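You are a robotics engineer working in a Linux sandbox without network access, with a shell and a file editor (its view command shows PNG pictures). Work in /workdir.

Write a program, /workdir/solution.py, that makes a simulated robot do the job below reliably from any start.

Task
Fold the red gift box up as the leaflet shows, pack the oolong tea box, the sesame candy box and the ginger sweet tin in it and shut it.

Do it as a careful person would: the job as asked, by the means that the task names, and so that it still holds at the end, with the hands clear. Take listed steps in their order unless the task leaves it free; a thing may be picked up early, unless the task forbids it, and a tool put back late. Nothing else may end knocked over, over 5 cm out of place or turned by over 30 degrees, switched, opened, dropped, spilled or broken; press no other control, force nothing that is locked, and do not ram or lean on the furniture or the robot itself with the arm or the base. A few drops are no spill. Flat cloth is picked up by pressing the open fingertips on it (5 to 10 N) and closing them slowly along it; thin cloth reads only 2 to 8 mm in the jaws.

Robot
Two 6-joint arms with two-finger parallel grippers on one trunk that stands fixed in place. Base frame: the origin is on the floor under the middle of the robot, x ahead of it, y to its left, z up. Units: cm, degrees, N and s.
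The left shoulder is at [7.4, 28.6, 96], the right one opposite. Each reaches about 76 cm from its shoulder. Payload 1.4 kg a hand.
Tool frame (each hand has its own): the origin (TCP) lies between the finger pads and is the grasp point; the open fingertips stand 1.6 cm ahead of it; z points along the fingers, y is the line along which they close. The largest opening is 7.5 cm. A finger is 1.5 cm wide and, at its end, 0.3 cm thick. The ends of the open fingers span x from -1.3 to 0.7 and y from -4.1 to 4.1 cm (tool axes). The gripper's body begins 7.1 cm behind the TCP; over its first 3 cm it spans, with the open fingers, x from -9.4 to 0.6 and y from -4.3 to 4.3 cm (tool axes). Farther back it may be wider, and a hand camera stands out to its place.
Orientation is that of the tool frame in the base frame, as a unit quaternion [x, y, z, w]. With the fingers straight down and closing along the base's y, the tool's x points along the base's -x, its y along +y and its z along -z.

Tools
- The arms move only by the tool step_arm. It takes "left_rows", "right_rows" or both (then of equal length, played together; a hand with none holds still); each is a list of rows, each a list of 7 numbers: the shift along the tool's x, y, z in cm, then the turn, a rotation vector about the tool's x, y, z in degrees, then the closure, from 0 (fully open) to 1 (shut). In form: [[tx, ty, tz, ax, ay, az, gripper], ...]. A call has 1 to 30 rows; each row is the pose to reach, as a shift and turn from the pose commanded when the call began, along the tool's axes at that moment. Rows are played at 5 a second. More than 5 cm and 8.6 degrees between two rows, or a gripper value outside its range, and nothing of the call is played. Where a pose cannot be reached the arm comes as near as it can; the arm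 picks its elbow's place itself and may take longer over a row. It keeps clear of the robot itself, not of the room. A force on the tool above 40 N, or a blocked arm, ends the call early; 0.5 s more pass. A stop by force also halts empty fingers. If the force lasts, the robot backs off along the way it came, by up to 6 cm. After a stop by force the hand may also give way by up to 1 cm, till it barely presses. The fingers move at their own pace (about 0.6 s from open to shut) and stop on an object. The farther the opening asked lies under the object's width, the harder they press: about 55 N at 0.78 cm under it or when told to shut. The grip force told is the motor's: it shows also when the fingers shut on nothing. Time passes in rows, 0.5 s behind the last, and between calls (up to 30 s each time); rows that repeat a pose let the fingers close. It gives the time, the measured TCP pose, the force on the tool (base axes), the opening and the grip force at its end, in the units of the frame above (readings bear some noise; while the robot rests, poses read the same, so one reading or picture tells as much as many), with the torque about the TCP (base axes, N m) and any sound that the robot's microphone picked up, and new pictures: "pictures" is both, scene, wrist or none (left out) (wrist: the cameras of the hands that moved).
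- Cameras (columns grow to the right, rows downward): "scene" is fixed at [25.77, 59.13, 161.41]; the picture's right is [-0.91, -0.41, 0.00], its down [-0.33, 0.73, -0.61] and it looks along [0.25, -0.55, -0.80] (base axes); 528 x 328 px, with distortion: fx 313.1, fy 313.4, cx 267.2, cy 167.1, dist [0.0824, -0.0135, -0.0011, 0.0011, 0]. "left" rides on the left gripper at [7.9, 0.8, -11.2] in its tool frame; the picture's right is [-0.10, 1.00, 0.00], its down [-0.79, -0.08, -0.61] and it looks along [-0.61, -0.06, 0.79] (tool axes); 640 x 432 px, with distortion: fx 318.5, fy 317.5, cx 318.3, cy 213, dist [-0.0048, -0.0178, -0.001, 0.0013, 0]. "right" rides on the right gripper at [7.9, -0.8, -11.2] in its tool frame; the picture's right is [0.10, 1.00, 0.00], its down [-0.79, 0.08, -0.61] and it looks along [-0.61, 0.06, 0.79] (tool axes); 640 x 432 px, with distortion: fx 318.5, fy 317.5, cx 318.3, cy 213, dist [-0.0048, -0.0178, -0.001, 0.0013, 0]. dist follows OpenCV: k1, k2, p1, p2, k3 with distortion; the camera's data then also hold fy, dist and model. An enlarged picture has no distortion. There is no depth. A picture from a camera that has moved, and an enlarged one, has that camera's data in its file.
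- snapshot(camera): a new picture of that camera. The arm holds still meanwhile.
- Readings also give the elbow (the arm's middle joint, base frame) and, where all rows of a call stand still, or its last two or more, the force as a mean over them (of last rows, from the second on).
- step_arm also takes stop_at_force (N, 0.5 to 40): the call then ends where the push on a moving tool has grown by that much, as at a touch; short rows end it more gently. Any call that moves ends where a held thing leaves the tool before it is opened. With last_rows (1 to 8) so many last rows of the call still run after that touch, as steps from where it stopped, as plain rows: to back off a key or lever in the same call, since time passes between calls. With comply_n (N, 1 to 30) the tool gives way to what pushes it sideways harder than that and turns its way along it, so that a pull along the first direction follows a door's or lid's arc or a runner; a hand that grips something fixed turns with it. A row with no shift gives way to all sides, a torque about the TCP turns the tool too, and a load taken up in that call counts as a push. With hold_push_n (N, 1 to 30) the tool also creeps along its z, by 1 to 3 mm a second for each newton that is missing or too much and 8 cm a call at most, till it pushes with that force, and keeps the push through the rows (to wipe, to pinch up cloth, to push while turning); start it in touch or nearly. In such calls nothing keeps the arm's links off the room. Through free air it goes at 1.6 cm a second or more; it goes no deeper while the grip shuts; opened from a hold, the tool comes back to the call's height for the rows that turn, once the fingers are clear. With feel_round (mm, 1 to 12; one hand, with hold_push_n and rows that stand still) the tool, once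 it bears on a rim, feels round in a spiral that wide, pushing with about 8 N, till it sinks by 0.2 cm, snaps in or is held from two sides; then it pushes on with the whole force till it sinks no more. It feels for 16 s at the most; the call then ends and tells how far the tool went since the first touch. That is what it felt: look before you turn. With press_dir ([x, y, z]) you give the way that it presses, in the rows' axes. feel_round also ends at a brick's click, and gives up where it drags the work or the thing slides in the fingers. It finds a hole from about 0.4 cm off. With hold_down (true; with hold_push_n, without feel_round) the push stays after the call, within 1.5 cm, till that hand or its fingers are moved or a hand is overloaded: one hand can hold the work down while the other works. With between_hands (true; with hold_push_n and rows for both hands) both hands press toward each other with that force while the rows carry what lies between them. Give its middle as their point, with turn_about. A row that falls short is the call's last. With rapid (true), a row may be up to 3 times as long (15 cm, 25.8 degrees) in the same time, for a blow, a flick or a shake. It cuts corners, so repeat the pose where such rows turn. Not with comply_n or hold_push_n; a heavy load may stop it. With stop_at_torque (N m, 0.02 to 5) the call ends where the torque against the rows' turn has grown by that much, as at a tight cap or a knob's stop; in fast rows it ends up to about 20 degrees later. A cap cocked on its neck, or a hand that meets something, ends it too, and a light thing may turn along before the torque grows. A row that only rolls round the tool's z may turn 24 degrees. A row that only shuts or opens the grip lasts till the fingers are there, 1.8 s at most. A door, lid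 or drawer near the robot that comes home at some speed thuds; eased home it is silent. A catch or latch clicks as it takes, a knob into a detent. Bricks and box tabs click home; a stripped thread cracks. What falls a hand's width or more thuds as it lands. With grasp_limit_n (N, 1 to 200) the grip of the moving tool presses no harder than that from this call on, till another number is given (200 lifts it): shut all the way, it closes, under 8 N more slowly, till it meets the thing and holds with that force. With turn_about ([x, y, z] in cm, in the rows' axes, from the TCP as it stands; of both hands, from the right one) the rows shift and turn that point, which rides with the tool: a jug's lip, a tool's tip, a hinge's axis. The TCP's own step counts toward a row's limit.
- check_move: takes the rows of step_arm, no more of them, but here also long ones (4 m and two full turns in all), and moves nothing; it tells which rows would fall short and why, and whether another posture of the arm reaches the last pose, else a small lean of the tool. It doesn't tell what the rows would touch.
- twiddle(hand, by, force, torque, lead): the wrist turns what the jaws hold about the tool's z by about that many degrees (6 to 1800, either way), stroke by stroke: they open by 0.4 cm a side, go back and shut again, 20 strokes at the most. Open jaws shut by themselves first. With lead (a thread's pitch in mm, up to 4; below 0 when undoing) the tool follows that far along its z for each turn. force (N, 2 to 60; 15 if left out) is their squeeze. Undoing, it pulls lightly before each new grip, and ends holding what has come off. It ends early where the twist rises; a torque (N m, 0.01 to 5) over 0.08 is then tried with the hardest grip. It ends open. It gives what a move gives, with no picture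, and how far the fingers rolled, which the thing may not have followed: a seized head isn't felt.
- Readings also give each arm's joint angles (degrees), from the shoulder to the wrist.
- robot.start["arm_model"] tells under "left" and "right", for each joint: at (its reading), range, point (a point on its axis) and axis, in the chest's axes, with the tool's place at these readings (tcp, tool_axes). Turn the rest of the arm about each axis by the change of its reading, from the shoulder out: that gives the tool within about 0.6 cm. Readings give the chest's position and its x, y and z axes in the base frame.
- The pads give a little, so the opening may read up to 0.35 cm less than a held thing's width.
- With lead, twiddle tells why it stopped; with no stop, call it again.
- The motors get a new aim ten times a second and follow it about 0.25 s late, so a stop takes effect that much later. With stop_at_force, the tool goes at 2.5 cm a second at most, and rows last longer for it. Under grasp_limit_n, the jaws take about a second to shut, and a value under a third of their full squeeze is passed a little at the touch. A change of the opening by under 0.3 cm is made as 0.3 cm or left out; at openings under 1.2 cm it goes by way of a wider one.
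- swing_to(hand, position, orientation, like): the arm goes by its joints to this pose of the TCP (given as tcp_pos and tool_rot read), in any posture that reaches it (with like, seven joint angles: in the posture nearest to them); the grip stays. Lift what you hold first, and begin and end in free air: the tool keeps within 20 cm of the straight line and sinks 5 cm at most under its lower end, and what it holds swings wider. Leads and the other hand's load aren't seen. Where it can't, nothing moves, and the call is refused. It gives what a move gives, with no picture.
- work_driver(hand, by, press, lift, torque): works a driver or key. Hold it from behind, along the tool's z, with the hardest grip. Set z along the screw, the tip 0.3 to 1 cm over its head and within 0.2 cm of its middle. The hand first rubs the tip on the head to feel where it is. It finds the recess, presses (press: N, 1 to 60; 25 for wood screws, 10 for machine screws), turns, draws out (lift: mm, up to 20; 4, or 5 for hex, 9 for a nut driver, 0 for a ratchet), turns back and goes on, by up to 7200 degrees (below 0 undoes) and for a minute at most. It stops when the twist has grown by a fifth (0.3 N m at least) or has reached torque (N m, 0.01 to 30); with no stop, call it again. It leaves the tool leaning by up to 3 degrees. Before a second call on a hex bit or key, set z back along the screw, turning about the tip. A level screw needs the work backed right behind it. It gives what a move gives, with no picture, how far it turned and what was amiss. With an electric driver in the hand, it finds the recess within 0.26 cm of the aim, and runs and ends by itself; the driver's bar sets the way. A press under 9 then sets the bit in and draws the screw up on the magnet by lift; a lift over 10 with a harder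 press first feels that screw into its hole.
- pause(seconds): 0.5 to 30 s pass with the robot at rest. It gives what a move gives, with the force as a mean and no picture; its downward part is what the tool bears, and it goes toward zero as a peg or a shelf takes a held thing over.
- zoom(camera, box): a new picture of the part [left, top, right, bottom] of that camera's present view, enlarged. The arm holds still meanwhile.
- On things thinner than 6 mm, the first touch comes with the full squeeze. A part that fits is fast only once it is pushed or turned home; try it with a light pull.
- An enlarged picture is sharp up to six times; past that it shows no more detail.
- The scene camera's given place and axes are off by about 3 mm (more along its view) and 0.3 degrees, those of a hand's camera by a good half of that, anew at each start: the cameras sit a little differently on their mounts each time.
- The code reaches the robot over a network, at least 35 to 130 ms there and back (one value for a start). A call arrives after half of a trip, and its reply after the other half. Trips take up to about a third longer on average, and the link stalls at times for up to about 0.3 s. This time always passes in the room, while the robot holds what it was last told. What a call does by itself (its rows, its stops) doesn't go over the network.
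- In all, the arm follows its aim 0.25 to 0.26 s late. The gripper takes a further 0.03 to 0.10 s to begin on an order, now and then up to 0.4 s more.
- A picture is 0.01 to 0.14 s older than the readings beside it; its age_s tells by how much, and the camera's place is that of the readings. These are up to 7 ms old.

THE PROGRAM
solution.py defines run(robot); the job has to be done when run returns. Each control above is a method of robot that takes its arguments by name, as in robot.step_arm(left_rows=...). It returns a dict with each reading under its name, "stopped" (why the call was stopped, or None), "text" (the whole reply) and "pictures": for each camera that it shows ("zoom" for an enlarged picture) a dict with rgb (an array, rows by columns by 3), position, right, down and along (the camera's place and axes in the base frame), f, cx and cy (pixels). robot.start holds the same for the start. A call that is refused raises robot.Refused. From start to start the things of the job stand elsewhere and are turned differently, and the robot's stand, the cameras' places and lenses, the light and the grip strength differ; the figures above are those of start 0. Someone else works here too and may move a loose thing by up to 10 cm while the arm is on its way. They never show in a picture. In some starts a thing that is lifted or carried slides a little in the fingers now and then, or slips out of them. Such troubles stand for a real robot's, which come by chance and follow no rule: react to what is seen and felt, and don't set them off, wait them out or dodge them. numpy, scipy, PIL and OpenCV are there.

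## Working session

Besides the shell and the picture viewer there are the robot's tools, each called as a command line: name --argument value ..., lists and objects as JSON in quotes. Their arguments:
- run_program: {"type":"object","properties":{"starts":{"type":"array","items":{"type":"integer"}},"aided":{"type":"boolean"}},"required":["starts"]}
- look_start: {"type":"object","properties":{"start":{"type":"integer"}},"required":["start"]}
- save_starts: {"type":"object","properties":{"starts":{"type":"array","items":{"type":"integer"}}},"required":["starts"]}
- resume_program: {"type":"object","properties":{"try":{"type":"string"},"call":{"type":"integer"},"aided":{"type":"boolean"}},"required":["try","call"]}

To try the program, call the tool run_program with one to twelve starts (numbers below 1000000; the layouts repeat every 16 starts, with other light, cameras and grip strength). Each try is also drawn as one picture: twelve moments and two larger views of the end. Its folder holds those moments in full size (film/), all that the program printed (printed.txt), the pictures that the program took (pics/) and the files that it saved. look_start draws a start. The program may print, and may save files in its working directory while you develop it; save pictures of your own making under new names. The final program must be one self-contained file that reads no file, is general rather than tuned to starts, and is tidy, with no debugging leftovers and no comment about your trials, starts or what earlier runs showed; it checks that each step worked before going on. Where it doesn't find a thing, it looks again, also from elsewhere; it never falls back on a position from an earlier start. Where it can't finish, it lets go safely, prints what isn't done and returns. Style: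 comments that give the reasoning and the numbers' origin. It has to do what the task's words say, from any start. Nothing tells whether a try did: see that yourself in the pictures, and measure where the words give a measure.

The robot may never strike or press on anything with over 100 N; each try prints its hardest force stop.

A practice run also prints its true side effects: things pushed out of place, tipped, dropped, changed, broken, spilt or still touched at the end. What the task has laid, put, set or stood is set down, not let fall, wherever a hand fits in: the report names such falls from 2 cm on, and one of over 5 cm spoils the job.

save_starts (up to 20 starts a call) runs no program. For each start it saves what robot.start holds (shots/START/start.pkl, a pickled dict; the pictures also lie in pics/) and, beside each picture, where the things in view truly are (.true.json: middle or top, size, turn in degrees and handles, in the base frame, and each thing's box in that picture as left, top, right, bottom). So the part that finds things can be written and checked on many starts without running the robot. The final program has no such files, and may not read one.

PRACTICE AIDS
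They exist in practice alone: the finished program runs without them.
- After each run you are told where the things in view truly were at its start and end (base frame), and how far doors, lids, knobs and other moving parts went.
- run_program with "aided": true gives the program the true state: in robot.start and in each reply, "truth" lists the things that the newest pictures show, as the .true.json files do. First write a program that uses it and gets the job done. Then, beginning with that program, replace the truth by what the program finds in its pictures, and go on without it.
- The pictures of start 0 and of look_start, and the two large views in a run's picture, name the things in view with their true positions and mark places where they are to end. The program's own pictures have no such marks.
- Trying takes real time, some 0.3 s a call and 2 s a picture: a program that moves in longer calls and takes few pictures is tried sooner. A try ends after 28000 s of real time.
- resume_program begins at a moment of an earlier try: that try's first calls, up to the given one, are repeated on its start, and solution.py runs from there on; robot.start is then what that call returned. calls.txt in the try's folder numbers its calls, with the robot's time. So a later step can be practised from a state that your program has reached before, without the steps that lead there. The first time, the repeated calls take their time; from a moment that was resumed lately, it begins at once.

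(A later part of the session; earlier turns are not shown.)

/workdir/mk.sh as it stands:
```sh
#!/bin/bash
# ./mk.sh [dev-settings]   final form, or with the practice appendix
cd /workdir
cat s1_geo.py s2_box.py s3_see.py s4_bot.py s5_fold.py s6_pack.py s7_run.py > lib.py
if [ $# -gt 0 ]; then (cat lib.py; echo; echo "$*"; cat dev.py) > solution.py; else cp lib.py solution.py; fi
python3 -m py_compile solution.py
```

```bash
cd /workdir && ./mk.sh "MODE='vision';FILM=('close_lid',);WATCH='tuck|lid'" && cat dev.py | head -150 && cat lg.sh
```

```text
# ================= practice appendix (MODE='truth'|'vision', RESUME=(run,step index), STOP=step index)
import pickle,sys,os,time,copy,traceback
MODE=globals().get('MODE','vision');RESUME=globals().get('RESUME');STOP=globals().get('STOP',99);FILM=globals().get('FILM',0)
np.set_printoptions(precision=1,suppress=True,linewidth=200)
LOG=open('log.txt','w');REC=open('rec.pkl','wb');TRUTH={};LASTPIC=[0];CLOCK=[0,0]
def log(*a):print('%4d %6.1f'%(CLOCK[1],CLOCK[0]),*a,file=LOG,flush=True)
def short(k):return k.replace('left ','L').replace('right ','R').replace(' wall','').replace(' ','')
def where(skip=('<genexpr>','go','move','track','play','see','look','approach','travel','<lambda>','measure','park','call','back_off','wait','where','<listcomp>','<dictcomp>')):
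    f=sys._getframe(1)
    while f.f_code.co_name in skip or f.f_code.co_name.startswith('d_'):f=f.f_back
    return f'{f.f_code.co_name}:{f.f_lineno}'
class Spy:
    def __init__(s,r):s.r=r;s.start=r.start;s.Refused=r.Refused;s.note(r.start)
    def note(s,r):
        CLOCK[0]=r.get('t',CLOCK[0])
        for t in r.get('truth') or []:TRUTH[t['name'].replace('red gift box ','')]=dict(t,t=CLOCK[0],n=CLOCK[1])
    def __getattr__(s,k):
        def call(**kw):
            try:r=getattr(s.r,k)(**kw)
            except s.Refused as e:log('REFUSED',where(),k,str(e)[:300]);raise
            CLOCK[1]+=1;s.note(r)
            extra=[l for l in r['text'].split('\n') if l.strip() and not re.match(r'(t:|left_|right_|chest|scene|left:|right:|zoom|truth|It is shown|pic|left joints allow|right joints allow|stops so far)',l)]
            if k=='step_arm' and (r['stopped'] or extra):log('  !',where(),[h[0] for h in kw if 'rows' in h],r['stopped'] or '',' | '.join(extra)[:230])
            return r
        return call
def true_box(b):
    t=TRUTH['red gift box'];return Box([*t['centre'][:2],b.box.place[2]+wrap(t['yaw']-b.box.place[2])],{k:TRUTH[k]['now'] if k in TRUTH else b.box.angles[k] for k in HINGES})
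def meta(v):return dict({k:x for k,x in v.picture.items() if k!='rgb'},hash=int(v.picture['rgb'].sum(dtype=np.int64)),shape=v.picture['rgb'].shape,pivot=v.pivot,prior=v.prior,doubt=v.doubt,gains=v.gains)
_vi=View.__init__
def d_vi(s,picture,gains,*a,**k):_vi(s,picture,gains,*a,**k);s.gains=gains
View.__init__=d_vi
_follow=follow;BOT=[None]
BIAS=[np.zeros(3)]
def follow(box,views,hinges,moved):
    try:d_follow(box,views,hinges,moved)
    except (Bumped,Stuck):raise
    except Exception:log('DEVBUG',traceback.format_exc()[-700:])
def d_follow(box,views,hinges,moved):
    b=BOT[0];prior=box.copy();w=where(skip=('follow','see','approach','measure','<lambda>'));T=None
    def old():return [k for k in HINGES if k not in TRUTH or TRUTH[k]['t']<CLOCK[0]-1.5]
    if TRUTH:
        if TRUTH['red gift box']['t']<CLOCK[0]-1.5 or any(k in hinges or abs(prior.angles[k])>3 and k not in LOCKED for k in old()):b.view('scene')
        T=true_box(b)
    stale=old() if T else []
    pickle.dump(dict(kind='box',mode=MODE,n=CLOCK[1],where=w,prior=(prior.place,prior.angles),hinges=hinges,moved=moved,views=[meta(v) for v in views],truth=T and (T.place,T.angles),stale=stale,
                     tilt=T and TRUTH['red gift box'].get('tilt'),q={h:b.joints(h) for h in END},closure=dict(b.closure)),REC);REC.flush()
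    if MODE=='truth':
        box.place=T.place;box.angles.update({k:T.angles[k] for k in HINGES if k not in stale})
        for v in views[1:]:register(box,v)
    else:_follow(box,views,hinges,moved)
    txt=' '.join('%s=%.0f%s'%(short(k),box.angles[k],'' if MODE=='truth' or not T else '(%s%.0f)'%('~'*(k in stale),T.angles[k]))+'~'*(k in stale and MODE=='truth') for k in HINGES
                 if k in hinges or T and abs(T.angles[k]-box.angles[k])>3.5 and k not in stale or abs(box.angles[k]-prior.angles[k])>3.5)
    log('see',w,box.place,('err %s'%(box.place-T.place-BIAS[0]) if MODE!='truth' else '')+(' tilt %s'%TRUTH['red gift box'].get('tilt'))*bool(TRUTH['red gift box'].get('tilt')) if T else '',txt,'hits',[v.hits for v in views])
    if MODE=='hybrid':
        e={k:box.angles[k]-T.angles[k] for k in HINGES if k not in stale}
        for h in END:
            if h+' inner wall' in e:e[h+' inner wall']+=e.pop(h+' wall top',0)
        bad=[k for k in e if abs(e[k])>(12 if 'inner' in k or 'tuck' in k or 'top' in k else 8)];far=np.abs((box.place-T.place-BIAS[0])/(1.3,1.3,4)).max()>1
        if bad or far:
            log('MISS',w,'place'*bool(far),*['%s %.0f(%.0f)'%(short(k),box.angles[k],T.angles[k]) for k in bad])
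            box.angles.update({k:T.angles[k] for k in HINGES if k not in stale})
            if far:box.place=T.place+BIAS[0]
            for v in views[1:]:v.error=v.prior.copy();register(box,v)
LOCKED=[k for k in HINGES if 'ear' in k or 'top' in k or 'inner' in k or 'outer' in k]
_fb=find_blank
def find_blank(b):
    ok=_fb(b);log('blank',ok,b.box and b.box.place,true_box(b).place if TRUTH and b.box else '','tray',b.tray,'edge',b.edge)
    if MODE=='truth':b.box.place=true_box(b).place
    elif TRUTH and ok:BIAS[0]=np.clip(b.box.place-true_box(b).place,-1,1)
    return ok
_fi=fit_item
def fit_item(item,view,**k):
    before=item.place.copy();ok=_fi(item,view,**k);t=TRUTH.get(item.name)
    pickle.dump(dict(kind='item',n=CLOCK[1],name=item.name,prior=before,views=[meta(view)],truth=t),REC);REC.flush()
    log('item',where(skip=('fit_item',)),item.name[:6],ok,item.place,'moved',item.place-before,t and (t['centre'],t['yaw'],t.get('tilt')));return ok
_learn=Bot.learn
def d_learn(b,hand,view):
    _learn(b,hand,view);d=view.error-view.prior
    if view.hits<=30 or np.abs(d[:3]).max()>.7:log('  learn',where(),hand,'hits',view.hits,d)
Bot.learn=d_learn
_go=Bot.go
def d_go(b,goals,**kw):
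    try:return _go(b,goals,**kw)
    finally:
        if b.box:
            log('    go',where(),*['%s tip %s goal %s F %s w %.2f g %.0f'%(h[0],b.tip(h),b.box.R.T@(b.goal[h].p+b.goal[h].R@TIP-b.box.origin),b.box.R.T@b.now[h+'_force'],b.width(h),b.now[h+'_gripper_force']) for h in goals if b.box])
            if TRUTH and FILM and where().split(':')[0] in FILM and CLOCK[0]>LASTPIC[0]+1.5:probe(b,list(goals))
Bot.go=d_go
def probe(b,hands):
    t0=CLOCK[0];b.view('scene');vs={h:b.view(h) for h in END};T=true_box(b);LASTPIC[0]=CLOCK[0];txt=''
    for h in hands:
        v=vs[h];register(T,v);p,R=b.reading(h);p=p+v.error[:3];R=T.R.T@from_vector(v.error[3:])@R
        txt+=' true tip %s z %s y %s n%d'%(T.R.T@(p-T.origin)+R@TIP,(R[:,2]*100).round(),(R[:,1]*100).round(),v.hits)
    log('      ',' '.join('%s=%.0f'%(short(k),x['now'])+'~'*(x['t']<t0) for k,x in TRUTH.items() if 'now' in x and (abs(x['now']-b.box.angles.get(k,0))>2 or WATCH and re.search(WATCH,k))),'tilt',TRUTH['red gift box'].get('tilt'),txt)
WATCH=globals().get('WATCH')
_bp=Bot.best_place
def d_bp(b,*a):p=_bp(b,*a);log('place',where(),p);return p
Bot.best_place=d_bp
_co=carry_out;STEP=[0]
def carry_out(b,step,*a):
    i=STEP[0];STEP[0]+=1
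    if RESUME and i<RESUME[1]:return
    if i>=STOP:raise Stuck('practice stop')
    g=b.grip and {k:(v if k!='box' else (v.place,v.angles)) for k,v in b.grip.__dict__.items() if k!='b'}
    st={k:v for k,v in b.__dict__.items() if k not in('robot','now','arm','box','grip','goal','offsets')};st['seen']={h:b.offsets[h].seen for h in END}
    pickle.dump((st,MODEL[0],b.box and (b.box.place,b.box.angles),g,{h:x.__dict__ for h,x in b.goal.items()},TRUTH,CLOCK),open(f'step{i}.pkl','wb'))
    log('=== STEP',i,step.__name__,*[getattr(x,'name',x) for x in a],'real %.0f'%(time.time()-T0))
    try:_co(b,step,*a)
    except Exception as e:log('FAILED',repr(e)[:200]);raise
_init=Bot.__init__;MODEL=[None];T0=time.time()
def d_init(b,robot):
    global RESUME
    BOT[0]=b
    if not RESUME:MODEL[0]={k:robot.start[k] for k in('arm_model','chest position')};return _init(b,robot)
    import glob
    t=robot.start.get('t') or robot.r.pause(seconds=.5)['t']-.6
    found=[(abs(pickle.load(open(f,'rb'))[-1][0]-t),f) for r in RESUME.split() for f in glob.glob(f'/workdir/runs/{r}*/step*.pkl')]
    d,f=min(found,key=lambda x:(round(x[0],2),[-ord(c) for c in x[1]]));RESUME=(f,int(re.search(r'step(\d+)',f).group(1)));log('resume',f,'%.2f'%d)
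    st,MODEL[0],box,g,goal,tr,ck=pickle.load(open(f,'rb'))
    robot.start={**robot.start,**MODEL[0],'pictures':{'scene':st['scene']}};now=dict(robot.start)
    if 'left_tcp_pos' not in now:robot.start.update(robot.r.pause(seconds=.5));robot.start['pictures']={'scene':st['scene']};ck[1]+=1
    _init(b,robot);b.__dict__.update(st);b.box=box and Box(*box);CLOCK[1]=ck[1]
    for h in END:
        for x in st['seen'][h]:b.offsets[h].add(*x)
    if TRUTH or MODE!='vision':
        for k,v in tr.items():TRUTH.setdefault(k,v)
    if box and 'red gift box' in tr:BIAS[0]=np.clip(b.box.place-true_box(b).place,-1.3,1.3)
    if g:b.grip=Grip.__new__(Grip);b.grip.__dict__.update(g,b=b,box=Box(*g['box']))
    for h,x in goal.items():b.goal[h]=Goal.__new__(Goal);b.goal[h].__dict__.update(x)
Bot.__init__=d_init
_run=run
def run(robot):
    try:_run(Spy(robot))
    except Exception:log(traceback.format_exc()[-900:]);raise
    log('=== END real %.0f'%(time.time()-T0))
#!/bin/bash
# lg.sh RUN [from-step [to-step]]   X=exclude pattern
R=/workdir/runs/$1; [ -d $R ] || R=$(ls -d /workdir/runs/$1* | tail -1); echo $R
awk -v a=${2:-0} -v b=${3:-99} '/=== STEP/{s=$5} s>=a&&s<=b' $R/log.txt | grep -v "'\]  [a-z]* joints allow" | grep -v "\]  stops so far" | grep -v "${X:-zzzz}" | sed 's/  */ /g; s/ hits.*//; s/\[ /[/g; s/\. / /g; s/\.\]/]/g' | awk '{$2="";print}' | cut -c1-${W:-170} | head -${N:-120}
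```

run_program --starts '[76,77,78,79,80,81,82,83,84,85,86,87]' --aided true

```text
start 76: the program ran to its end; ended at 1543 s after 1044 calls; force stops 0; side effects: none; picture: runs/086_start76/film.png
truly, at the start (base frame, cm): red gift box middle [44.1, 18.1, 74.1], turned -87.0 degrees; oolong tea box middle [64.2, -31.4, 75.5], turned 14.0 degrees; red gift box inside top [44.5, 18.2, 74.3], turned -87.0 degrees; sesame candy box middle [62.3, -24.0, 75.3], turned 14.0 degrees; ginger sweet tin middle [60.5, -16.4, 75.3], turned 14.0 degrees; red gift box right front ear middle [35.3, 4.7, 74.1], turned to -0.0 degrees (shut 90.0, open 0.0); red gift box front wall middle [34.4, 17.5, 74.1], turned to 0.0 degrees (shut 90.0, open 0.0); red gift box right outer wall middle [45.0, 4.4, 74.1], turned to 0.0 degrees (shut 90.0, open 0.0); red gift box right wall top middle [45.2, 0.7, 74.1], turned to 0.0 degrees (shut 90.0, open 0.0); red gift box left front ear middle [33.7, 30.4, 74.1], turned to -0.0 degrees (shut 90.0, open 0.0); red gift box right inner wall middle [45.4, -3.0, 74.1], turned to 0.0 degrees (shut 90.0, open 0.0); red gift box left outer wall middle [43.3, 31.9, 74.1], turned to 0.0 degrees (shut 90.0, open 0.0); red gift box right back ear middle [54.6, 5.9, 74.1], turned to 0.0 degrees (shut 90.0, open 0.0); red gift box back wall middle [53.9, 18.7, 74.1], turned to -0.0 degrees (shut 90.0, open 0.0); red gift box left wall top middle [43.1, 35.6, 74.1], turned to 0.0 degrees (shut 90.0, open 0.0); red gift box left inner wall middle [42.9, 39.3, 74.1], turned to 0.0 degrees (shut 90.0, open 0.0)
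truly, at the end (base frame, cm): red gift box middle [40.9, 11.2, 74.1], turned -91.0 degrees; red gift box left wall top middle [41.1, 21.2, 81.0], turned to 79.7 degrees (shut 90.0, open 0.0); red gift box left front ear middle [37.6, 21.2, 77.5], turned to 89.6 degrees (shut 90.0, open 0.0); red gift box left outer wall middle [41.1, 21.5, 77.6], turned to 89.7 degrees (shut 90.0, open 0.0); red gift box left inner wall middle [41.1, 20.8, 77.7], turned to 99.6 degrees (shut 90.0, open 0.0); red gift box lid middle [41.0, 11.2, 80.7], turned to 91.5 degrees (shut 90.0, open 0.0); red gift box front wall middle [34.5, 11.3, 77.5], turned to 89.4 degrees (shut 90.0, open 0.0); red gift box tuck flap middle [34.8, 11.3, 77.4], turned to 88.1 degrees (shut 90.0, open 0.0); red gift box right wall top middle [40.7, 1.1, 81.0], turned to 85.9 degrees (shut 90.0, open 0.0); red gift box right front ear middle [37.1, 1.2, 77.5], turned to 89.6 degrees (shut 90.0, open 0.0); red gift box back wall middle [47.2, 11.0, 77.6], turned to 90.6 degrees (shut 90.0, open 0.0); red gift box right outer wall middle [40.7, 0.8, 77.6], turned to 89.6 degrees (shut 90.0, open 0.0); red gift box right inner wall middle [40.7, 1.5, 77.6], turned to 93.4 degrees (shut 90.0, open 0.0); red gift box right lid wing middle [40.8, 1.9, 78.2], turned to 89.6 degrees (shut 90.0, open 0.0); gift tray middle [62.7, -23.9, 74.7], turned 13.0 degrees
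truly, parts that move: red gift box right front ear turns from 90 (shut) to 0 (open) degrees: -0 at the start, -13.5 to 153.1 on the way, 89.6 at the end; red gift box front wall turns from 90 (shut) to 0 (open) degrees: 0 at the start, -0.1 to 141.4 on the way, 89.4 at the end; red gift box right outer wall turns from 90 (shut) to 0 (open) degrees: 0 at the start, 0 to 90.5 on the way, 89.6 at the end; red gift box right wall top turns from 90 (shut) to 0 (open) degrees: 0 at the start, -0.1 to 87.7 on the way, 85.9 at the end; red gift box left front ear turns from 90 (shut) to 0 (open) degrees: -0 at the start, -13.5 to 146.6 on the way, 89.6 at the end; red gift box right inner wall turns from 90 (shut) to 0 (open) degrees: 0 at the start, 0 to 139.7 on the way, 93.4 at the end; red gift box left outer wall turns from 90 (shut) to 0 (open) degrees: 0 at the start, 0 to 90.5 on the way, 89.7 at the end; red gift box right back ear turns from 90 (shut) to 0 (open) degrees: 0 at the start, -74 to 155.3 on the way, 89.6 at the end
The box is folded, packed and shut.

start 77: the program ran to its end; ended at 805 s after 496 calls; force stops 4, the hardest at 40 N; side effects: gift box front is still touched; picture: runs/086_start77/film.png
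truly, at the start (base frame, cm): red gift box middle [48.8, 13.0, 74.1], turned -32.0 degrees; oolong tea box middle [35.1, -15.4, 75.5], turned -95.0 degrees; red gift box inside top [49.0, 13.3, 74.3], turned -32.0 degrees; sesame candy box middle [42.7, -16.0, 75.3], turned -95.0 degrees; ginger sweet tin middle [50.5, -16.6, 75.3], turned -95.0 degrees; gift tray middle [42.7, -16.0, 74.7], turned -95.0 degrees; red gift box left front ear middle [32.8, 11.6, 74.1], turned to -0.0 degrees (shut 90.0, open 0.0); red gift box left wall top middle [34.0, 22.2, 74.1], turned to 0.0 degrees (shut 90.0, open 0.0); red gift box left inner wall middle [30.8, 24.1, 74.1], turned to 0.0 degrees (shut 90.0, open 0.0); red gift box left outer wall middle [37.1, 20.2, 74.1], turned to 0.0 degrees (shut 90.0, open 0.0); red gift box front wall middle [43.7, 4.7, 74.1], turned to 0.0 degrees (shut 90.0, open 0.0); red gift box right front ear middle [54.6, -2.0, 74.1], turned to -0.0 degrees (shut 90.0, open 0.0); red gift box left back ear middle [43.0, 28.0, 74.1], turned to 0.0 degrees (shut 90.0, open 0.0); red gift box back wall middle [54.0, 21.3, 74.1], turned to -0.0 degrees (shut 90.0, open 0.0); red gift box right outer wall middle [60.5, 5.7, 74.1], turned to 0.0 degrees (shut 90.0, open 0.0); red gift box right wall top middle [63.7, 3.8, 74.1], turned to 0.0 degrees (shut 90.0, open 0.0)
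truly, at the end (base frame, cm): red gift box middle [44.6, 12.5, 74.2], turned -92.0 degrees; oolong tea box middle [35.1, -15.4, 75.5], turned -95.0 degrees; red gift box inside top [45.0, 12.5, 74.3], turned -92.0 degrees; sesame candy box middle [42.7, -16.0, 75.3], turned -95.0 degrees; red gift box left back ear middle [53.4, 24.4, 77.4], turned to -40.1 degrees (shut 90.0, open 0.0); red gift box front wall middle [38.2, 12.8, 77.5], turned to 89.9 degrees (shut 90.0, open 0.0); red gift box right inner wall middle [44.3, 2.9, 77.6], turned to 89.8 degrees (shut 90.0, open 0.0); red gift box right wall top middle [44.3, 2.5, 81.0], turned to 89.6 degrees (shut 90.0, open 0.0); red gift box right outer wall middle [44.3, 2.2, 77.6], turned to 89.6 degrees (shut 90.0, open 0.0); red gift box left wall top middle [45.3, 30.0, 74.2], turned to -0.0 degrees (shut 90.0, open 0.0); red gift box left outer wall middle [45.1, 26.3, 74.2], turned to 0.2 degrees (shut 90.0, open 0.0); red gift box left inner wall middle [45.4, 33.7, 74.2], turned to 0.0 degrees (shut 90.0, open 0.0); red gift box right back ear middle [47.9, 2.4, 77.5], turned to 89.6 degrees (shut 90.0, open 0.0); red gift box left lid wing middle [53.9, 24.0, 86.9], turned to 0.0 degrees (shut 90.0, open 0.0); red gift box back wall middle [51.1, 12.3, 77.6], turned to 88.5 degrees (shut 90.0, open 0.0); red gift box left front ear middle [38.2, 25.6, 77.4], turned to -10.3 degrees (shut 90.0, open 0.0)
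truly, parts that move: red gift box left front ear turns from 90 (shut) to 0 (open) degrees: -0 at the start, -23.3 to -0 on the way, -10.3 at the end; red gift box left wall top turns from 90 (shut) to 0 (open) degrees: 0 at the start, 0 to 0 on the way, -0 at the end; red gift box left inner wall turns from 90 (shut) to 0 (open) degrees: 0 at the start, 0 to 0 on the way, 0 at the end; red gift box left outer wall turns from 90 (shut) to 0 (open) degrees: 0 at the start, 0 to 1.9 on the way, 0.2 at the end; red gift box front wall turns from 90 (shut) to 0 (open) degrees: 0 at the start, 0 to 144.9 on the way, 89.9 at the end; red gift box right front ear turns from 90 (shut) to 0 (open) degrees: -0 at the start, -23.3 to 155.8 on the way, 89.6 at the end; red gift box left back ear turns from 90 (shut) to 0 (open) degrees: 0 at the start, -73.1 to 0.1 on the way, -40.1 at the end; red gift box back wall turns from 90 (shut) to 0 (open) degrees: -0 at the start, -0 to 160.7 on the way, 88.5 at the end
Giving up: an arm is stopped again and again. Not done: fold the ears in on the left; lock the side wall on the left; fold the lid's tuck flap; set the box ready for packing; pack the oolong tea box; pack the sesame candy box; pack the ginger sweet tin; fold the lid's left wing; fold the lid's right wing; shut the lid.
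The hands could not be drawn back all the way.

start 78: the program ran to its end; ended at 1532 s after 1034 calls; force stops 0; side effects: none; picture: runs/086_start78/film.png
truly, at the start (base frame, cm): red gift box middle [35.1, 17.5, 74.1], turned -98.0 degrees; oolong tea box middle [26.9, -28.1, 75.5], turned -78.0 degrees; red gift box inside top [35.5, 17.5, 74.3], turned -98.0 degrees; sesame candy box middle [34.4, -26.6, 75.3], turned -78.0 degrees; ginger sweet tin middle [42.0, -25.0, 75.3], turned -78.0 degrees; red gift box right outer wall middle [33.2, 3.9, 74.1], turned to 0.0 degrees (shut 90.0, open 0.0); red gift box right wall top middle [32.7, 0.2, 74.1], turned to 0.0 degrees (shut 90.0, open 0.0); red gift box right front ear middle [23.8, 6.1, 74.1], turned to -0.0 degrees (shut 90.0, open 0.0); red gift box right inner wall middle [32.2, -3.4, 74.1], turned to 0.0 degrees (shut 90.0, open 0.0); red gift box right back ear middle [42.9, 3.5, 74.1], turned to 0.0 degrees (shut 90.0, open 0.0); gift tray middle [34.4, -26.6, 74.7], turned -78.0 degrees; red gift box front wall middle [25.4, 18.9, 74.1], turned to 0.0 degrees (shut 90.0, open 0.0); red gift box back wall middle [44.8, 16.2, 74.1], turned to -0.0 degrees (shut 90.0, open 0.0); red gift box right lid wing middle [52.9, 3.2, 74.1], turned to 0.0 degrees (shut 90.0, open 0.0); red gift box lid middle [54.4, 14.9, 74.1], turned to -0.0 degrees (shut 90.0, open 0.0); red gift box left outer wall middle [37.0, 31.2, 74.1], turned to 0.0 degrees (shut 90.0, open 0.0)
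truly, at the end (base frame, cm): red gift box middle [40.5, 10.5, 74.1], turned -92.0 degrees; gift tray middle [34.3, -26.6, 74.7], turned -78.0 degrees; red gift box left wall top middle [40.8, 20.5, 81.0], turned to 79.9 degrees (shut 90.0, open 0.0); red gift box left front ear middle [37.3, 20.6, 77.5], turned to 89.6 degrees (shut 90.0, open 0.0); red gift box left outer wall middle [40.8, 20.8, 77.6], turned to 89.7 degrees (shut 90.0, open 0.0); red gift box left lid wing middle [40.9, 19.7, 78.2], turned to 89.4 degrees (shut 90.0, open 0.0); red gift box left inner wall middle [40.8, 20.1, 77.7], turned to 99.4 degrees (shut 90.0, open 0.0); red gift box lid middle [40.6, 10.5, 80.7], turned to 91.5 degrees (shut 90.0, open 0.0); red gift box front wall middle [34.1, 10.7, 77.5], turned to 89.4 degrees (shut 90.0, open 0.0); red gift box tuck flap middle [34.4, 10.7, 77.4], turned to 88.1 degrees (shut 90.0, open 0.0); red gift box right wall top middle [40.1, 0.5, 81.0], turned to 80.8 degrees (shut 90.0, open 0.0); red gift box back wall middle [46.8, 10.2, 77.6], turned to 90.6 degrees (shut 90.0, open 0.0); red gift box right outer wall middle [40.1, 0.1, 77.6], turned to 89.7 degrees (shut 90.0, open 0.0); red gift box right inner wall middle [40.2, 0.8, 77.7], turned to 98.5 degrees (shut 90.0, open 0.0)
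truly, parts that move: red gift box right outer wall turns from 90 (shut) to 0 (open) degrees: 0 at the start, -5.4 to 90.7 on the way, 89.7 at the end; red gift box right wall top turns from 90 (shut) to 0 (open) degrees: 0 at the start, -0.1 to 99.1 on the way, 80.8 at the end; red gift box right front ear turns from 90 (shut) to 0 (open) degrees: -0 at the start, -21.8 to 156.2 on the way, 89.6 at the end; red gift box right inner wall turns from 90 (shut) to 0 (open) degrees: 0 at the start, 0 to 111.9 on the way, 98.5 at the end; red gift box right back ear turns from 90 (shut) to 0 (open) degrees: 0 at the start, -73.5 to 154.7 on the way, 89.6 at the end; red gift box front wall turns from 90 (shut) to 0 (open) degrees: 0 at the start, 0 to 144.3 on the way, 89.4 at the end; red gift box back wall turns from 90 (shut) to 0 (open) degrees: -0 at the start, -0 to 160.8 on the way, 90.6 at the end; red gift box right lid wing turns from 90 (shut) to 0 (open) degrees: 0 at the start, -1.7 to 151.6 on the way, 90.7 at the end
The box is folded, packed and shut.

start 79: the program ran to its end; ended at 1490 s after 953 calls; force stops 0; side effects: none; picture: runs/086_start79/film.png
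truly, at the start (base frame, cm): red gift box middle [48.7, 10.7, 74.1], turned 4.0 degrees; oolong tea box middle [50.7, -26.3, 75.5], turned 30.0 degrees; red gift box inside top [48.7, 11.1, 74.3], turned 4.0 degrees; sesame candy box middle [46.9, -19.7, 75.3], turned 30.0 degrees; ginger sweet tin middle [43.0, -12.9, 75.3], turned 30.0 degrees; red gift box left inner wall middle [27.6, 9.2, 74.1], turned to 0.0 degrees (shut 90.0, open 0.0); red gift box left wall top middle [31.3, 9.5, 74.1], turned to 0.0 degrees (shut 90.0, open 0.0); red gift box left outer wall middle [35.0, 9.7, 74.1], turned to 0.0 degrees (shut 90.0, open 0.0); red gift box left front ear middle [36.6, 0.1, 74.1], turned to -0.0 degrees (shut 90.0, open 0.0); red gift box left back ear middle [35.2, 19.4, 74.1], turned to 0.0 degrees (shut 90.0, open 0.0); gift tray middle [46.9, -19.7, 74.7], turned 30.0 degrees; red gift box front wall middle [49.4, 1.0, 74.1], turned to 0.0 degrees (shut 90.0, open 0.0); red gift box left lid wing middle [35.6, 29.3, 74.1], turned to 0.0 degrees (shut 90.0, open 0.0); red gift box back wall middle [48.0, 20.5, 74.1], turned to -0.0 degrees (shut 90.0, open 0.0); red gift box lid middle [47.3, 30.1, 74.1], turned to 0.0 degrees (shut 90.0, open 0.0); red gift box right front ear middle [62.3, 2.0, 74.1], turned to -0.0 degrees (shut 90.0, open 0.0)
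truly, at the end (base frame, cm): red gift box middle [39.1, 10.6, 74.1], turned -92.0 degrees; red gift box left wall top middle [39.4, 20.6, 81.0], turned to 85.6 degrees (shut 90.0, open 0.0); red gift box left outer wall middle [39.4, 21.0, 77.6], turned to 89.6 degrees (shut 90.0, open 0.0); red gift box left lid wing middle [39.5, 19.7, 78.2], turned to 91.8 degrees (shut 90.0, open 0.0); red gift box left inner wall middle [39.4, 20.2, 77.7], turned to 93.8 degrees (shut 90.0, open 0.0); gift tray middle [47.0, -19.7, 74.7], turned 30.0 degrees; red gift box lid middle [39.2, 10.6, 80.7], turned to 91.2 degrees (shut 90.0, open 0.0); red gift box front wall middle [32.7, 10.8, 77.5], turned to 89.4 degrees (shut 90.0, open 0.0); red gift box tuck flap middle [33.0, 10.8, 77.4], turned to 88.4 degrees (shut 90.0, open 0.0); red gift box right wall top middle [38.8, 0.6, 81.0], turned to 84.4 degrees (shut 90.0, open 0.0); red gift box back wall middle [45.5, 10.4, 77.6], turned to 90.9 degrees (shut 90.0, open 0.0); red gift box right outer wall middle [38.8, 0.3, 77.6], turned to 89.6 degrees (shut 90.0, open 0.0); red gift box right inner wall middle [38.9, 1.0, 77.7], turned to 95.0 degrees (shut 90.0, open 0.0); red gift box right lid wing middle [38.9, 1.5, 78.2], turned to 91.0 degrees (shut 90.0, open 0.0)
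truly, parts that move: red gift box left inner wall turns from 90 (shut) to 0 (open) degrees: 0 at the start, 0 to 110.6 on the way, 93.8 at the end; red gift box left wall top turns from 90 (shut) to 0 (open) degrees: 0 at the start, 0 to 98.8 on the way, 85.6 at the end; red gift box left outer wall turns from 90 (shut) to 0 (open) degrees: 0 at the start, 0 to 90.4 on the way, 89.6 at the end; red gift box left front ear turns from 90 (shut) to 0 (open) degrees: -0 at the start, -18.6 to 149.9 on the way, 89.6 at the end; red gift box left back ear turns from 90 (shut) to 0 (open) degrees: 0 at the start, -57.3 to 155.8 on the way, 89.6 at the end; red gift box front wall turns from 90 (shut) to 0 (open) degrees: 0 at the start, 0 to 143.2 on the way, 89.4 at the end; red gift box left lid wing turns from 90 (shut) to 0 (open) degrees: 0 at the start, 0 to 153.4 on the way, 91.8 at the end; red gift box back wall turns from 90 (shut) to 0 (open) degrees: -0 at the start, -0 to 155.9 on the way, 90.9 at the end
The box is folded, packed and shut.

start 80: the program ran to its end; ended at 1404 s after 890 calls; force stops 0; side effects: none; picture: runs/086_start80/film.png
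truly, at the start (base frame, cm): red gift box middle [48.0, 7.3, 74.1], turned -5.0 degrees; oolong tea box middle [54.4, -26.2, 75.5], turned 125.0 degrees; red gift box inside top [48.1, 7.7, 74.3], turned -5.0 degrees; sesame candy box middle [48.2, -30.6, 75.3], turned 125.0 degrees; ginger sweet tin middle [41.9, -35.1, 75.3], turned 125.0 degrees; red gift box left inner wall middle [27.0, 9.4, 74.1], turned to 0.0 degrees (shut 90.0, open 0.0); red gift box left wall top middle [30.6, 9.0, 74.1], turned to 0.0 degrees (shut 90.0, open 0.0); red gift box left outer wall middle [34.4, 8.7, 74.1], turned to 0.0 degrees (shut 90.0, open 0.0); red gift box left front ear middle [34.3, -1.1, 74.1], turned to -0.0 degrees (shut 90.0, open 0.0); red gift box left back ear middle [36.2, 18.2, 74.1], turned to 0.0 degrees (shut 90.0, open 0.0); gift tray middle [48.2, -30.6, 74.7], turned 125.0 degrees; red gift box front wall middle [47.1, -2.4, 74.1], turned to 0.0 degrees (shut 90.0, open 0.0); red gift box left lid wing middle [38.2, 27.9, 74.1], turned to 0.0 degrees (shut 90.0, open 0.0); red gift box back wall middle [49.0, 17.1, 74.1], turned to -0.0 degrees (shut 90.0, open 0.0); red gift box lid middle [49.9, 26.7, 74.1], turned to 0.0 degrees (shut 90.0, open 0.0); red gift box right front ear middle [59.9, -3.5, 74.1], turned to -0.0 degrees (shut 90.0, open 0.0)
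truly, at the end (base frame, cm): red gift box middle [40.5, 11.3, 74.1], turned -92.0 degrees; red gift box left wall top middle [40.9, 21.3, 81.0], turned to 89.2 degrees (shut 90.0, open 0.0); red gift box left outer wall middle [40.9, 21.7, 77.6], turned to 89.6 degrees (shut 90.0, open 0.0); red gift box left lid wing middle [40.9, 20.4, 78.2], turned to 91.4 degrees (shut 90.0, open 0.0); gift tray middle [48.4, -30.5, 74.7], turned 125.0 degrees; red gift box lid middle [40.6, 11.3, 80.7], turned to 91.5 degrees (shut 90.0, open 0.0); red gift box front wall middle [34.1, 11.5, 77.5], turned to 89.4 degrees (shut 90.0, open 0.0); red gift box tuck flap middle [34.4, 11.5, 77.4], turned to 88.1 degrees (shut 90.0, open 0.0); red gift box back wall middle [46.9, 11.1, 77.6], turned to 90.6 degrees (shut 90.0, open 0.0); red gift box right wall top middle [40.1, 1.3, 81.0], turned to 85.5 degrees (shut 90.0, open 0.0); red gift box right outer wall middle [40.1, 1.0, 77.6], turned to 89.6 degrees (shut 90.0, open 0.0); red gift box right inner wall middle [40.1, 1.7, 77.7], turned to 93.9 degrees (shut 90.0, open 0.0); red gift box right lid wing middle [40.2, 2.2, 78.2], turned to 91.8 degrees (shut 90.0, open 0.0)
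truly, parts that move: red gift box left inner wall turns from 90 (shut) to 0 (open) degrees: 0 at the start, 0 to 106.5 on the way, 90.1 at the end; red gift box left wall top turns from 90 (shut) to 0 (open) degrees: 0 at the start, 0 to 94.9 on the way, 89.2 at the end; red gift box left outer wall turns from 90 (shut) to 0 (open) degrees: 0 at the start, -0.1 to 90.4 on the way, 89.6 at the end; red gift box left front ear turns from 90 (shut) to 0 (open) degrees: -0 at the start, -19.7 to 146.3 on the way, 89.6 at the end; red gift box left back ear turns from 90 (shut) to 0 (open) degrees: 0 at the start, -73 to 160 on the way, 89.6 at the end; red gift box front wall turns from 90 (shut) to 0 (open) degrees: 0 at the start, 0 to 143.5 on the way, 89.4 at the end; red gift box left lid wing turns from 90 (shut) to 0 (open) degrees: 0 at the start, 0 to 152.7 on the way, 91.4 at the end; red gift box back wall turns from 90 (shut) to 0 (open) degrees: -0 at the start, -0 to 160.7 on the way, 90.6 at the end
The box is folded, packed and shut.

start 81: the program ran to its end; ended at 1694 s after 1205 calls; force stops 1, the hardest at 40 N; side effects: none; picture: runs/086_start81/film.png
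truly, at the start (base frame, cm): red gift box middle [33.3, 17.7, 74.1], turned -101.0 degrees; oolong tea box middle [49.1, -23.4, 75.5], turned 18.0 degrees; red gift box inside top [33.7, 17.6, 74.3], turned -101.0 degrees; sesame candy box middle [46.8, -16.1, 75.3], turned 18.0 degrees; ginger sweet tin middle [44.4, -8.7, 75.3], turned 18.0 degrees; red gift box back wall middle [42.9, 15.8, 74.1], turned to -0.0 degrees (shut 90.0, open 0.0); red gift box front wall middle [23.7, 19.6, 74.1], turned to 0.0 degrees (shut 90.0, open 0.0); red gift box right outer wall middle [30.6, 4.2, 74.1], turned to 0.0 degrees (shut 90.0, open 0.0); red gift box left outer wall middle [35.9, 31.2, 74.1], turned to 0.0 degrees (shut 90.0, open 0.0); red gift box right back ear middle [40.3, 3.2, 74.1], turned to 0.0 degrees (shut 90.0, open 0.0); red gift box left back ear middle [45.2, 28.4, 74.1], turned to 0.0 degrees (shut 90.0, open 0.0); red gift box lid middle [52.3, 13.9, 74.1], turned to 0.0 degrees (shut 90.0, open 0.0); red gift box right wall top middle [29.9, 0.5, 74.1], turned to 0.0 degrees (shut 90.0, open 0.0); red gift box right front ear middle [21.3, 6.9, 74.1], turned to -0.0 degrees (shut 90.0, open 0.0); red gift box left front ear middle [26.3, 32.2, 74.1], turned to -0.0 degrees (shut 90.0, open 0.0); red gift box left wall top middle [36.6, 34.8, 74.1], turned to 0.0 degrees (shut 90.0, open 0.0)
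truly, at the end (base frame, cm): red gift box middle [40.3, 11.3, 74.1], turned -95.0 degrees; ginger sweet tin middle [37.2, 8.2, 75.2], turned 9.0 degrees; red gift box left wall top middle [41.1, 21.3, 81.0], turned to 80.4 degrees (shut 90.0, open 0.0); red gift box left outer wall middle [41.1, 21.6, 77.6], turned to 89.7 degrees (shut 90.0, open 0.0); red gift box left inner wall middle [41.1, 20.9, 77.7], turned to 98.9 degrees (shut 90.0, open 0.0); gift tray middle [47.3, -15.9, 74.7], turned 17.0 degrees; red gift box tuck flap middle [34.3, 11.8, 79.6], turned to 95.6 degrees (shut 90.0, open 0.0); red gift box lid middle [40.6, 11.3, 81.8], turned to 82.6 degrees (shut 90.0, open 0.0); red gift box front wall middle [33.9, 11.8, 77.5], turned to 89.4 degrees (shut 90.0, open 0.0); red gift box right wall top middle [39.5, 1.3, 81.0], turned to 82.1 degrees (shut 90.0, open 0.0); red gift box back wall middle [46.7, 10.8, 77.6], turned to 89.3 degrees (shut 90.0, open 0.0); red gift box right outer wall middle [39.4, 1.0, 77.6], turned to 89.6 degrees (shut 90.0, open 0.0); red gift box right front ear middle [35.9, 1.6, 77.4], turned to 89.6 degrees (shut 90.0, open 0.0); red gift box right lid wing middle [39.4, 2.2, 79.3], turned to 90.4 degrees (shut 90.0, open 0.0); red gift box right inner wall middle [39.5, 1.7, 77.7], turned to 97.3 degrees (shut 90.0, open 0.0)
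truly, parts that move: red gift box back wall turns from 90 (shut) to 0 (open) degrees: -0 at the start, -0 to 160 on the way, 89.3 at the end; red gift box front wall turns from 90 (shut) to 0 (open) degrees: 0 at the start, -0.1 to 140.5 on the way, 89.4 at the end; red gift box right outer wall turns from 90 (shut) to 0 (open) degrees: 0 at the start, 0 to 90.5 on the way, 89.6 at the end; red gift box left outer wall turns from 90 (shut) to 0 (open) degrees: 0 at the start, 0 to 90.5 on the way, 89.7 at the end; red gift box right back ear turns from 90 (shut) to 0 (open) degrees: 0 at the start, -70.7 to 159.1 on the way, 89.6 at the end; red gift box left back ear turns from 90 (shut) to 0 (open) degrees: 0 at the start, -70.7 to 160.4 on the way, 89.6 at the end; red gift box lid turns from 90 (shut) to 0 (open) degrees: 0 at the start, -56.6 to 84.8 on the way, 82.6 at the end; red gift box right wall top turns from 90 (shut) to 0 (open) degrees: 0 at the start, 0 to 84 on the way, 82.1 at the end
The box is folded, packed and shut.

start 82: the program ran to its end; ended at 571 s after 372 calls; force stops 2, the hardest at 40 N; side effects: none; picture: runs/086_start82/film.png
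truly, at the start (base frame, cm): red gift box middle [37.0, 13.0, 74.1], turned -45.0 degrees; oolong tea box middle [40.7, -19.0, 75.5], turned -164.0 degrees; red gift box inside top [37.3, 13.3, 74.3], turned -45.0 degrees; sesame candy box middle [42.8, -26.3, 75.3], turned -164.0 degrees; ginger sweet tin middle [44.9, -33.8, 75.3], turned -164.0 degrees; red gift box front wall middle [30.1, 6.2, 74.1], turned to 0.0 degrees (shut 90.0, open 0.0); gift tray middle [42.8, -26.3, 74.7], turned -164.0 degrees; red gift box left front ear middle [21.1, 15.4, 74.1], turned to -0.0 degrees (shut 90.0, open 0.0); red gift box left outer wall middle [27.4, 22.8, 74.1], turned to 0.0 degrees (shut 90.0, open 0.0); red gift box back wall middle [44.0, 19.9, 74.1], turned to -0.0 degrees (shut 90.0, open 0.0); red gift box right front ear middle [39.2, -2.9, 74.1], turned to -0.0 degrees (shut 90.0, open 0.0); red gift box right outer wall middle [46.7, 3.3, 74.1], turned to 0.0 degrees (shut 90.0, open 0.0); red gift box left wall top middle [24.7, 25.5, 74.1], turned to 0.0 degrees (shut 90.0, open 0.0); red gift box left back ear middle [34.8, 29.0, 74.1], turned to 0.0 degrees (shut 90.0, open 0.0); red gift box right wall top middle [49.3, 0.6, 74.1], turned to 0.0 degrees (shut 90.0, open 0.0); red gift box left inner wall middle [22.1, 28.1, 74.1], turned to 0.0 degrees (shut 90.0, open 0.0)
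truly, at the end (base frame, cm): red gift box middle [51.2, -12.3, 75.7], turned 41.0 degrees; oolong tea box middle [45.2, -26.3, 75.5], turned -142.0 degrees; red gift box inside top [50.9, -12.0, 75.8], turned 41.0 degrees; sesame candy box middle [46.7, -30.9, 75.3], turned -142.0 degrees; ginger sweet tin middle [47.6, -36.1, 75.3], turned -155.0 degrees; red gift box left inner wall middle [35.3, -26.3, 76.7], turned to -0.0 degrees (shut 90.0, open 0.0); red gift box left wall top middle [38.1, -23.9, 76.5], turned to -0.0 degrees (shut 90.0, open 0.0); red gift box left front ear middle [46.4, -26.1, 80.4], turned to -1.3 degrees (shut 90.0, open 0.0); red gift box left outer wall middle [40.9, -21.4, 76.4], turned to -0.0 degrees (shut 90.0, open 0.0); red gift box left lid wing middle [32.9, -8.8, 85.1], turned to 0.2 degrees (shut 90.0, open 0.0); red gift box left back ear middle [35.7, -14.1, 77.4], turned to -1.1 degrees (shut 90.0, open 0.0); gift tray middle [44.1, -27.6, 74.7], turned -160.0 degrees; red gift box front wall middle [56.1, -17.6, 79.9], turned to 67.9 degrees (shut 90.0, open 0.0); red gift box lid middle [41.7, -1.0, 84.5], turned to 22.4 degrees (shut 90.0, open 0.0); red gift box tuck flap middle [39.1, 2.5, 92.6], turned to 2.4 degrees (shut 90.0, open 0.0); red gift box back wall middle [45.2, -5.5, 76.9], turned to 46.6 degrees (shut 90.0, open 0.0)
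truly, parts that move: red gift box front wall turns from 90 (shut) to 0 (open) degrees: 0 at the start, 0 to 142.6 on the way, 67.9 at the end; red gift box left front ear turns from 90 (shut) to 0 (open) degrees: -0 at the start, -17.2 to 3.6 on the way, -1.3 at the end; red gift box left outer wall turns from 90 (shut) to 0 (open) degrees: 0 at the start, -1.4 to 4.1 on the way, -0 at the end; red gift box back wall turns from 90 (shut) to 0 (open) degrees: -0 at the start, -0 to 95.5 on the way, 46.6 at the end; red gift box right front ear turns from 90 (shut) to 0 (open) degrees: -0 at the start, -17.2 to -0 on the way, -3.5 at the end; red gift box right outer wall turns from 90 (shut) to 0 (open) degrees: 0 at the start, 0 to 3 on the way, 1.4 at the end; red gift box left wall top turns from 90 (shut) to 0 (open) degrees: 0 at the start, 0 to 0 on the way, -0 at the end; red gift box left back ear turns from 90 (shut) to 0 (open) degrees: 0 at the start, -1.2 to 0.1 on the way, -1.1 at the end
Giving up: the back wall does not stay up. Not done: raise the back wall; fold the ears in on the right; lock the side wall on the right; fold the ears in on the left; lock the side wall on the left; fold the lid's tuck flap; set the box ready for packing; pack the oolong tea box; pack the sesame candy box; pack the ginger sweet tin; fold the lid's left wing; fold the lid's right wing; shut the lid.

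start 83: the program ran to its end; ended at 1371 s after 803 calls; force stops 0; side effects: none; picture: runs/086_start83/film.png
truly, at the start (base frame, cm): red gift box middle [49.9, 13.1, 74.1], turned 10.0 degrees; oolong tea box middle [56.5, -9.6, 75.5], turned 102.0 degrees; red gift box inside top [49.8, 13.5, 74.3], turned 10.0 degrees; sesame candy box middle [49.0, -11.1, 75.3], turned 102.0 degrees; ginger sweet tin middle [41.4, -12.7, 75.3], turned 102.0 degrees; red gift box left inner wall middle [29.1, 9.3, 74.1], turned to 0.0 degrees (shut 90.0, open 0.0); red gift box left wall top middle [32.7, 10.0, 74.1], turned to 0.0 degrees (shut 90.0, open 0.0); red gift box left back ear middle [35.5, 20.3, 74.1], turned to 0.0 degrees (shut 90.0, open 0.0); red gift box left outer wall middle [36.4, 10.7, 74.1], turned to 0.0 degrees (shut 90.0, open 0.0); red gift box left lid wing middle [34.8, 30.2, 74.1], turned to 0.0 degrees (shut 90.0, open 0.0); red gift box left front ear middle [38.9, 1.3, 74.1], turned to -0.0 degrees (shut 90.0, open 0.0); red gift box back wall middle [48.1, 22.8, 74.1], turned to -0.0 degrees (shut 90.0, open 0.0); red gift box lid middle [46.4, 32.2, 74.1], turned to 0.0 degrees (shut 90.0, open 0.0); red gift box front wall middle [51.6, 3.5, 74.1], turned to 0.0 degrees (shut 90.0, open 0.0); red gift box tuck flap middle [44.8, 41.4, 74.1], turned to -0.0 degrees (shut 90.0, open 0.0); red gift box right back ear middle [60.8, 24.9, 74.1], turned to 0.0 degrees (shut 90.0, open 0.0)
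truly, at the end (base frame, cm): red gift box middle [41.9, 15.2, 74.1], turned -127.0 degrees; oolong tea box middle [45.6, 14.6, 75.4], turned 54.0 degrees; red gift box inside top [42.2, 15.0, 74.3], turned -127.0 degrees; sesame candy box middle [42.7, 19.9, 75.2], turned 53.0 degrees; ginger sweet tin middle [41.5, -12.7, 75.3], turned 102.0 degrees; red gift box left wall top middle [47.8, 23.3, 81.0], turned to 84.2 degrees (shut 90.0, open 0.0); red gift box front wall middle [36.7, 19.1, 77.5], turned to 89.1 degrees (shut 90.0, open 0.0); red gift box left outer wall middle [48.0, 23.5, 77.6], turned to 89.6 degrees (shut 90.0, open 0.0); red gift box left inner wall middle [47.6, 23.0, 77.7], turned to 95.2 degrees (shut 90.0, open 0.0); red gift box tuck flap middle [46.3, 11.9, 95.2], turned to 58.2 degrees (shut 90.0, open 0.0); red gift box left lid wing middle [54.7, 20.3, 87.2], turned to -0.0 degrees (shut 90.0, open 0.0); red gift box lid middle [47.7, 10.9, 87.2], turned to -5.5 degrees (shut 90.0, open 0.0); gift tray middle [49.2, -11.1, 74.7], turned 102.0 degrees; red gift box right lid wing middle [40.7, 1.5, 87.2], turned to -0.2 degrees (shut 90.0, open 0.0); red gift box right wall top middle [35.9, 7.2, 81.0], turned to 89.2 degrees (shut 90.0, open 0.0); red gift box back wall middle [47.0, 11.4, 77.6], turned to 89.0 degrees (shut 90.0, open 0.0)
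truly, parts that move: red gift box left inner wall turns from 90 (shut) to 0 (open) degrees: 0 at the start, 0 to 104.1 on the way, 95.2 at the end; red gift box left wall top turns from 90 (shut) to 0 (open) degrees: 0 at the start, 0 to 86.1 on the way, 84.2 at the end; red gift box left back ear turns from 90 (shut) to 0 (open) degrees: 0 at the start, -70.7 to 157.3 on the way, 89.6 at the end; red gift box left outer wall turns from 90 (shut) to 0 (open) degrees: 0 at the start, 0 to 90.4 on the way, 89.6 at the end; red gift box left lid wing turns from 90 (shut) to 0 (open) degrees: 0 at the start, 0 to 0 on the way, -0 at the end; red gift box left front ear turns from 90 (shut) to 0 (open) degrees: -0 at the start, -20.1 to 146.7 on the way, 89.6 at the end; red gift box back wall turns from 90 (shut) to 0 (open) degrees: -0 at the start, -0 to 160 on the way, 89 at the end; red gift box lid turns from 90 (shut) to 0 (open) degrees: 0 at the start, -41.4 to 26.7 on the way, -5.5 at the end
Giving up: the sesame candy box is nowhere to be seen. Not done: pack the sesame candy box; pack the ginger sweet tin; fold the lid's left wing; fold the lid's right wing; shut the lid.

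start 84: the program ran to its end; ended at 530 s after 405 calls; force stops 1, the hardest at 48 N; side effects: none; picture: runs/086_start84/film.png
truly, at the start (base frame, cm): red gift box middle [36.2, 15.2, 74.1], turned -87.0 degrees; oolong tea box middle [56.4, -20.7, 75.5], turned 97.0 degrees; red gift box inside top [36.6, 15.2, 74.3], turned -87.0 degrees; sesame candy box middle [48.9, -21.7, 75.3], turned 97.0 degrees; ginger sweet tin middle [41.2, -22.7, 75.3], turned 97.0 degrees; red gift box front wall middle [26.4, 14.7, 74.1], turned to 0.0 degrees (shut 90.0, open 0.0); red gift box right front ear middle [27.2, 1.8, 74.1], turned to -0.0 degrees (shut 90.0, open 0.0); red gift box right outer wall middle [36.9, 1.4, 74.1], turned to 0.0 degrees (shut 90.0, open 0.0); red gift box back wall middle [46.0, 15.7, 74.1], turned to -0.0 degrees (shut 90.0, open 0.0); red gift box right wall top middle [37.1, -2.3, 74.1], turned to 0.0 degrees (shut 90.0, open 0.0); red gift box left front ear middle [25.8, 27.5, 74.1], turned to -0.0 degrees (shut 90.0, open 0.0); red gift box left outer wall middle [35.4, 28.9, 74.1], turned to 0.0 degrees (shut 90.0, open 0.0); red gift box right back ear middle [46.5, 2.8, 74.1], turned to 0.0 degrees (shut 90.0, open 0.0); red gift box right inner wall middle [37.3, -6.0, 74.1], turned to 0.0 degrees (shut 90.0, open 0.0); red gift box left wall top middle [35.2, 32.6, 74.1], turned to 0.0 degrees (shut 90.0, open 0.0); red gift box left back ear middle [45.2, 28.5, 74.1], turned to 0.0 degrees (shut 90.0, open 0.0)
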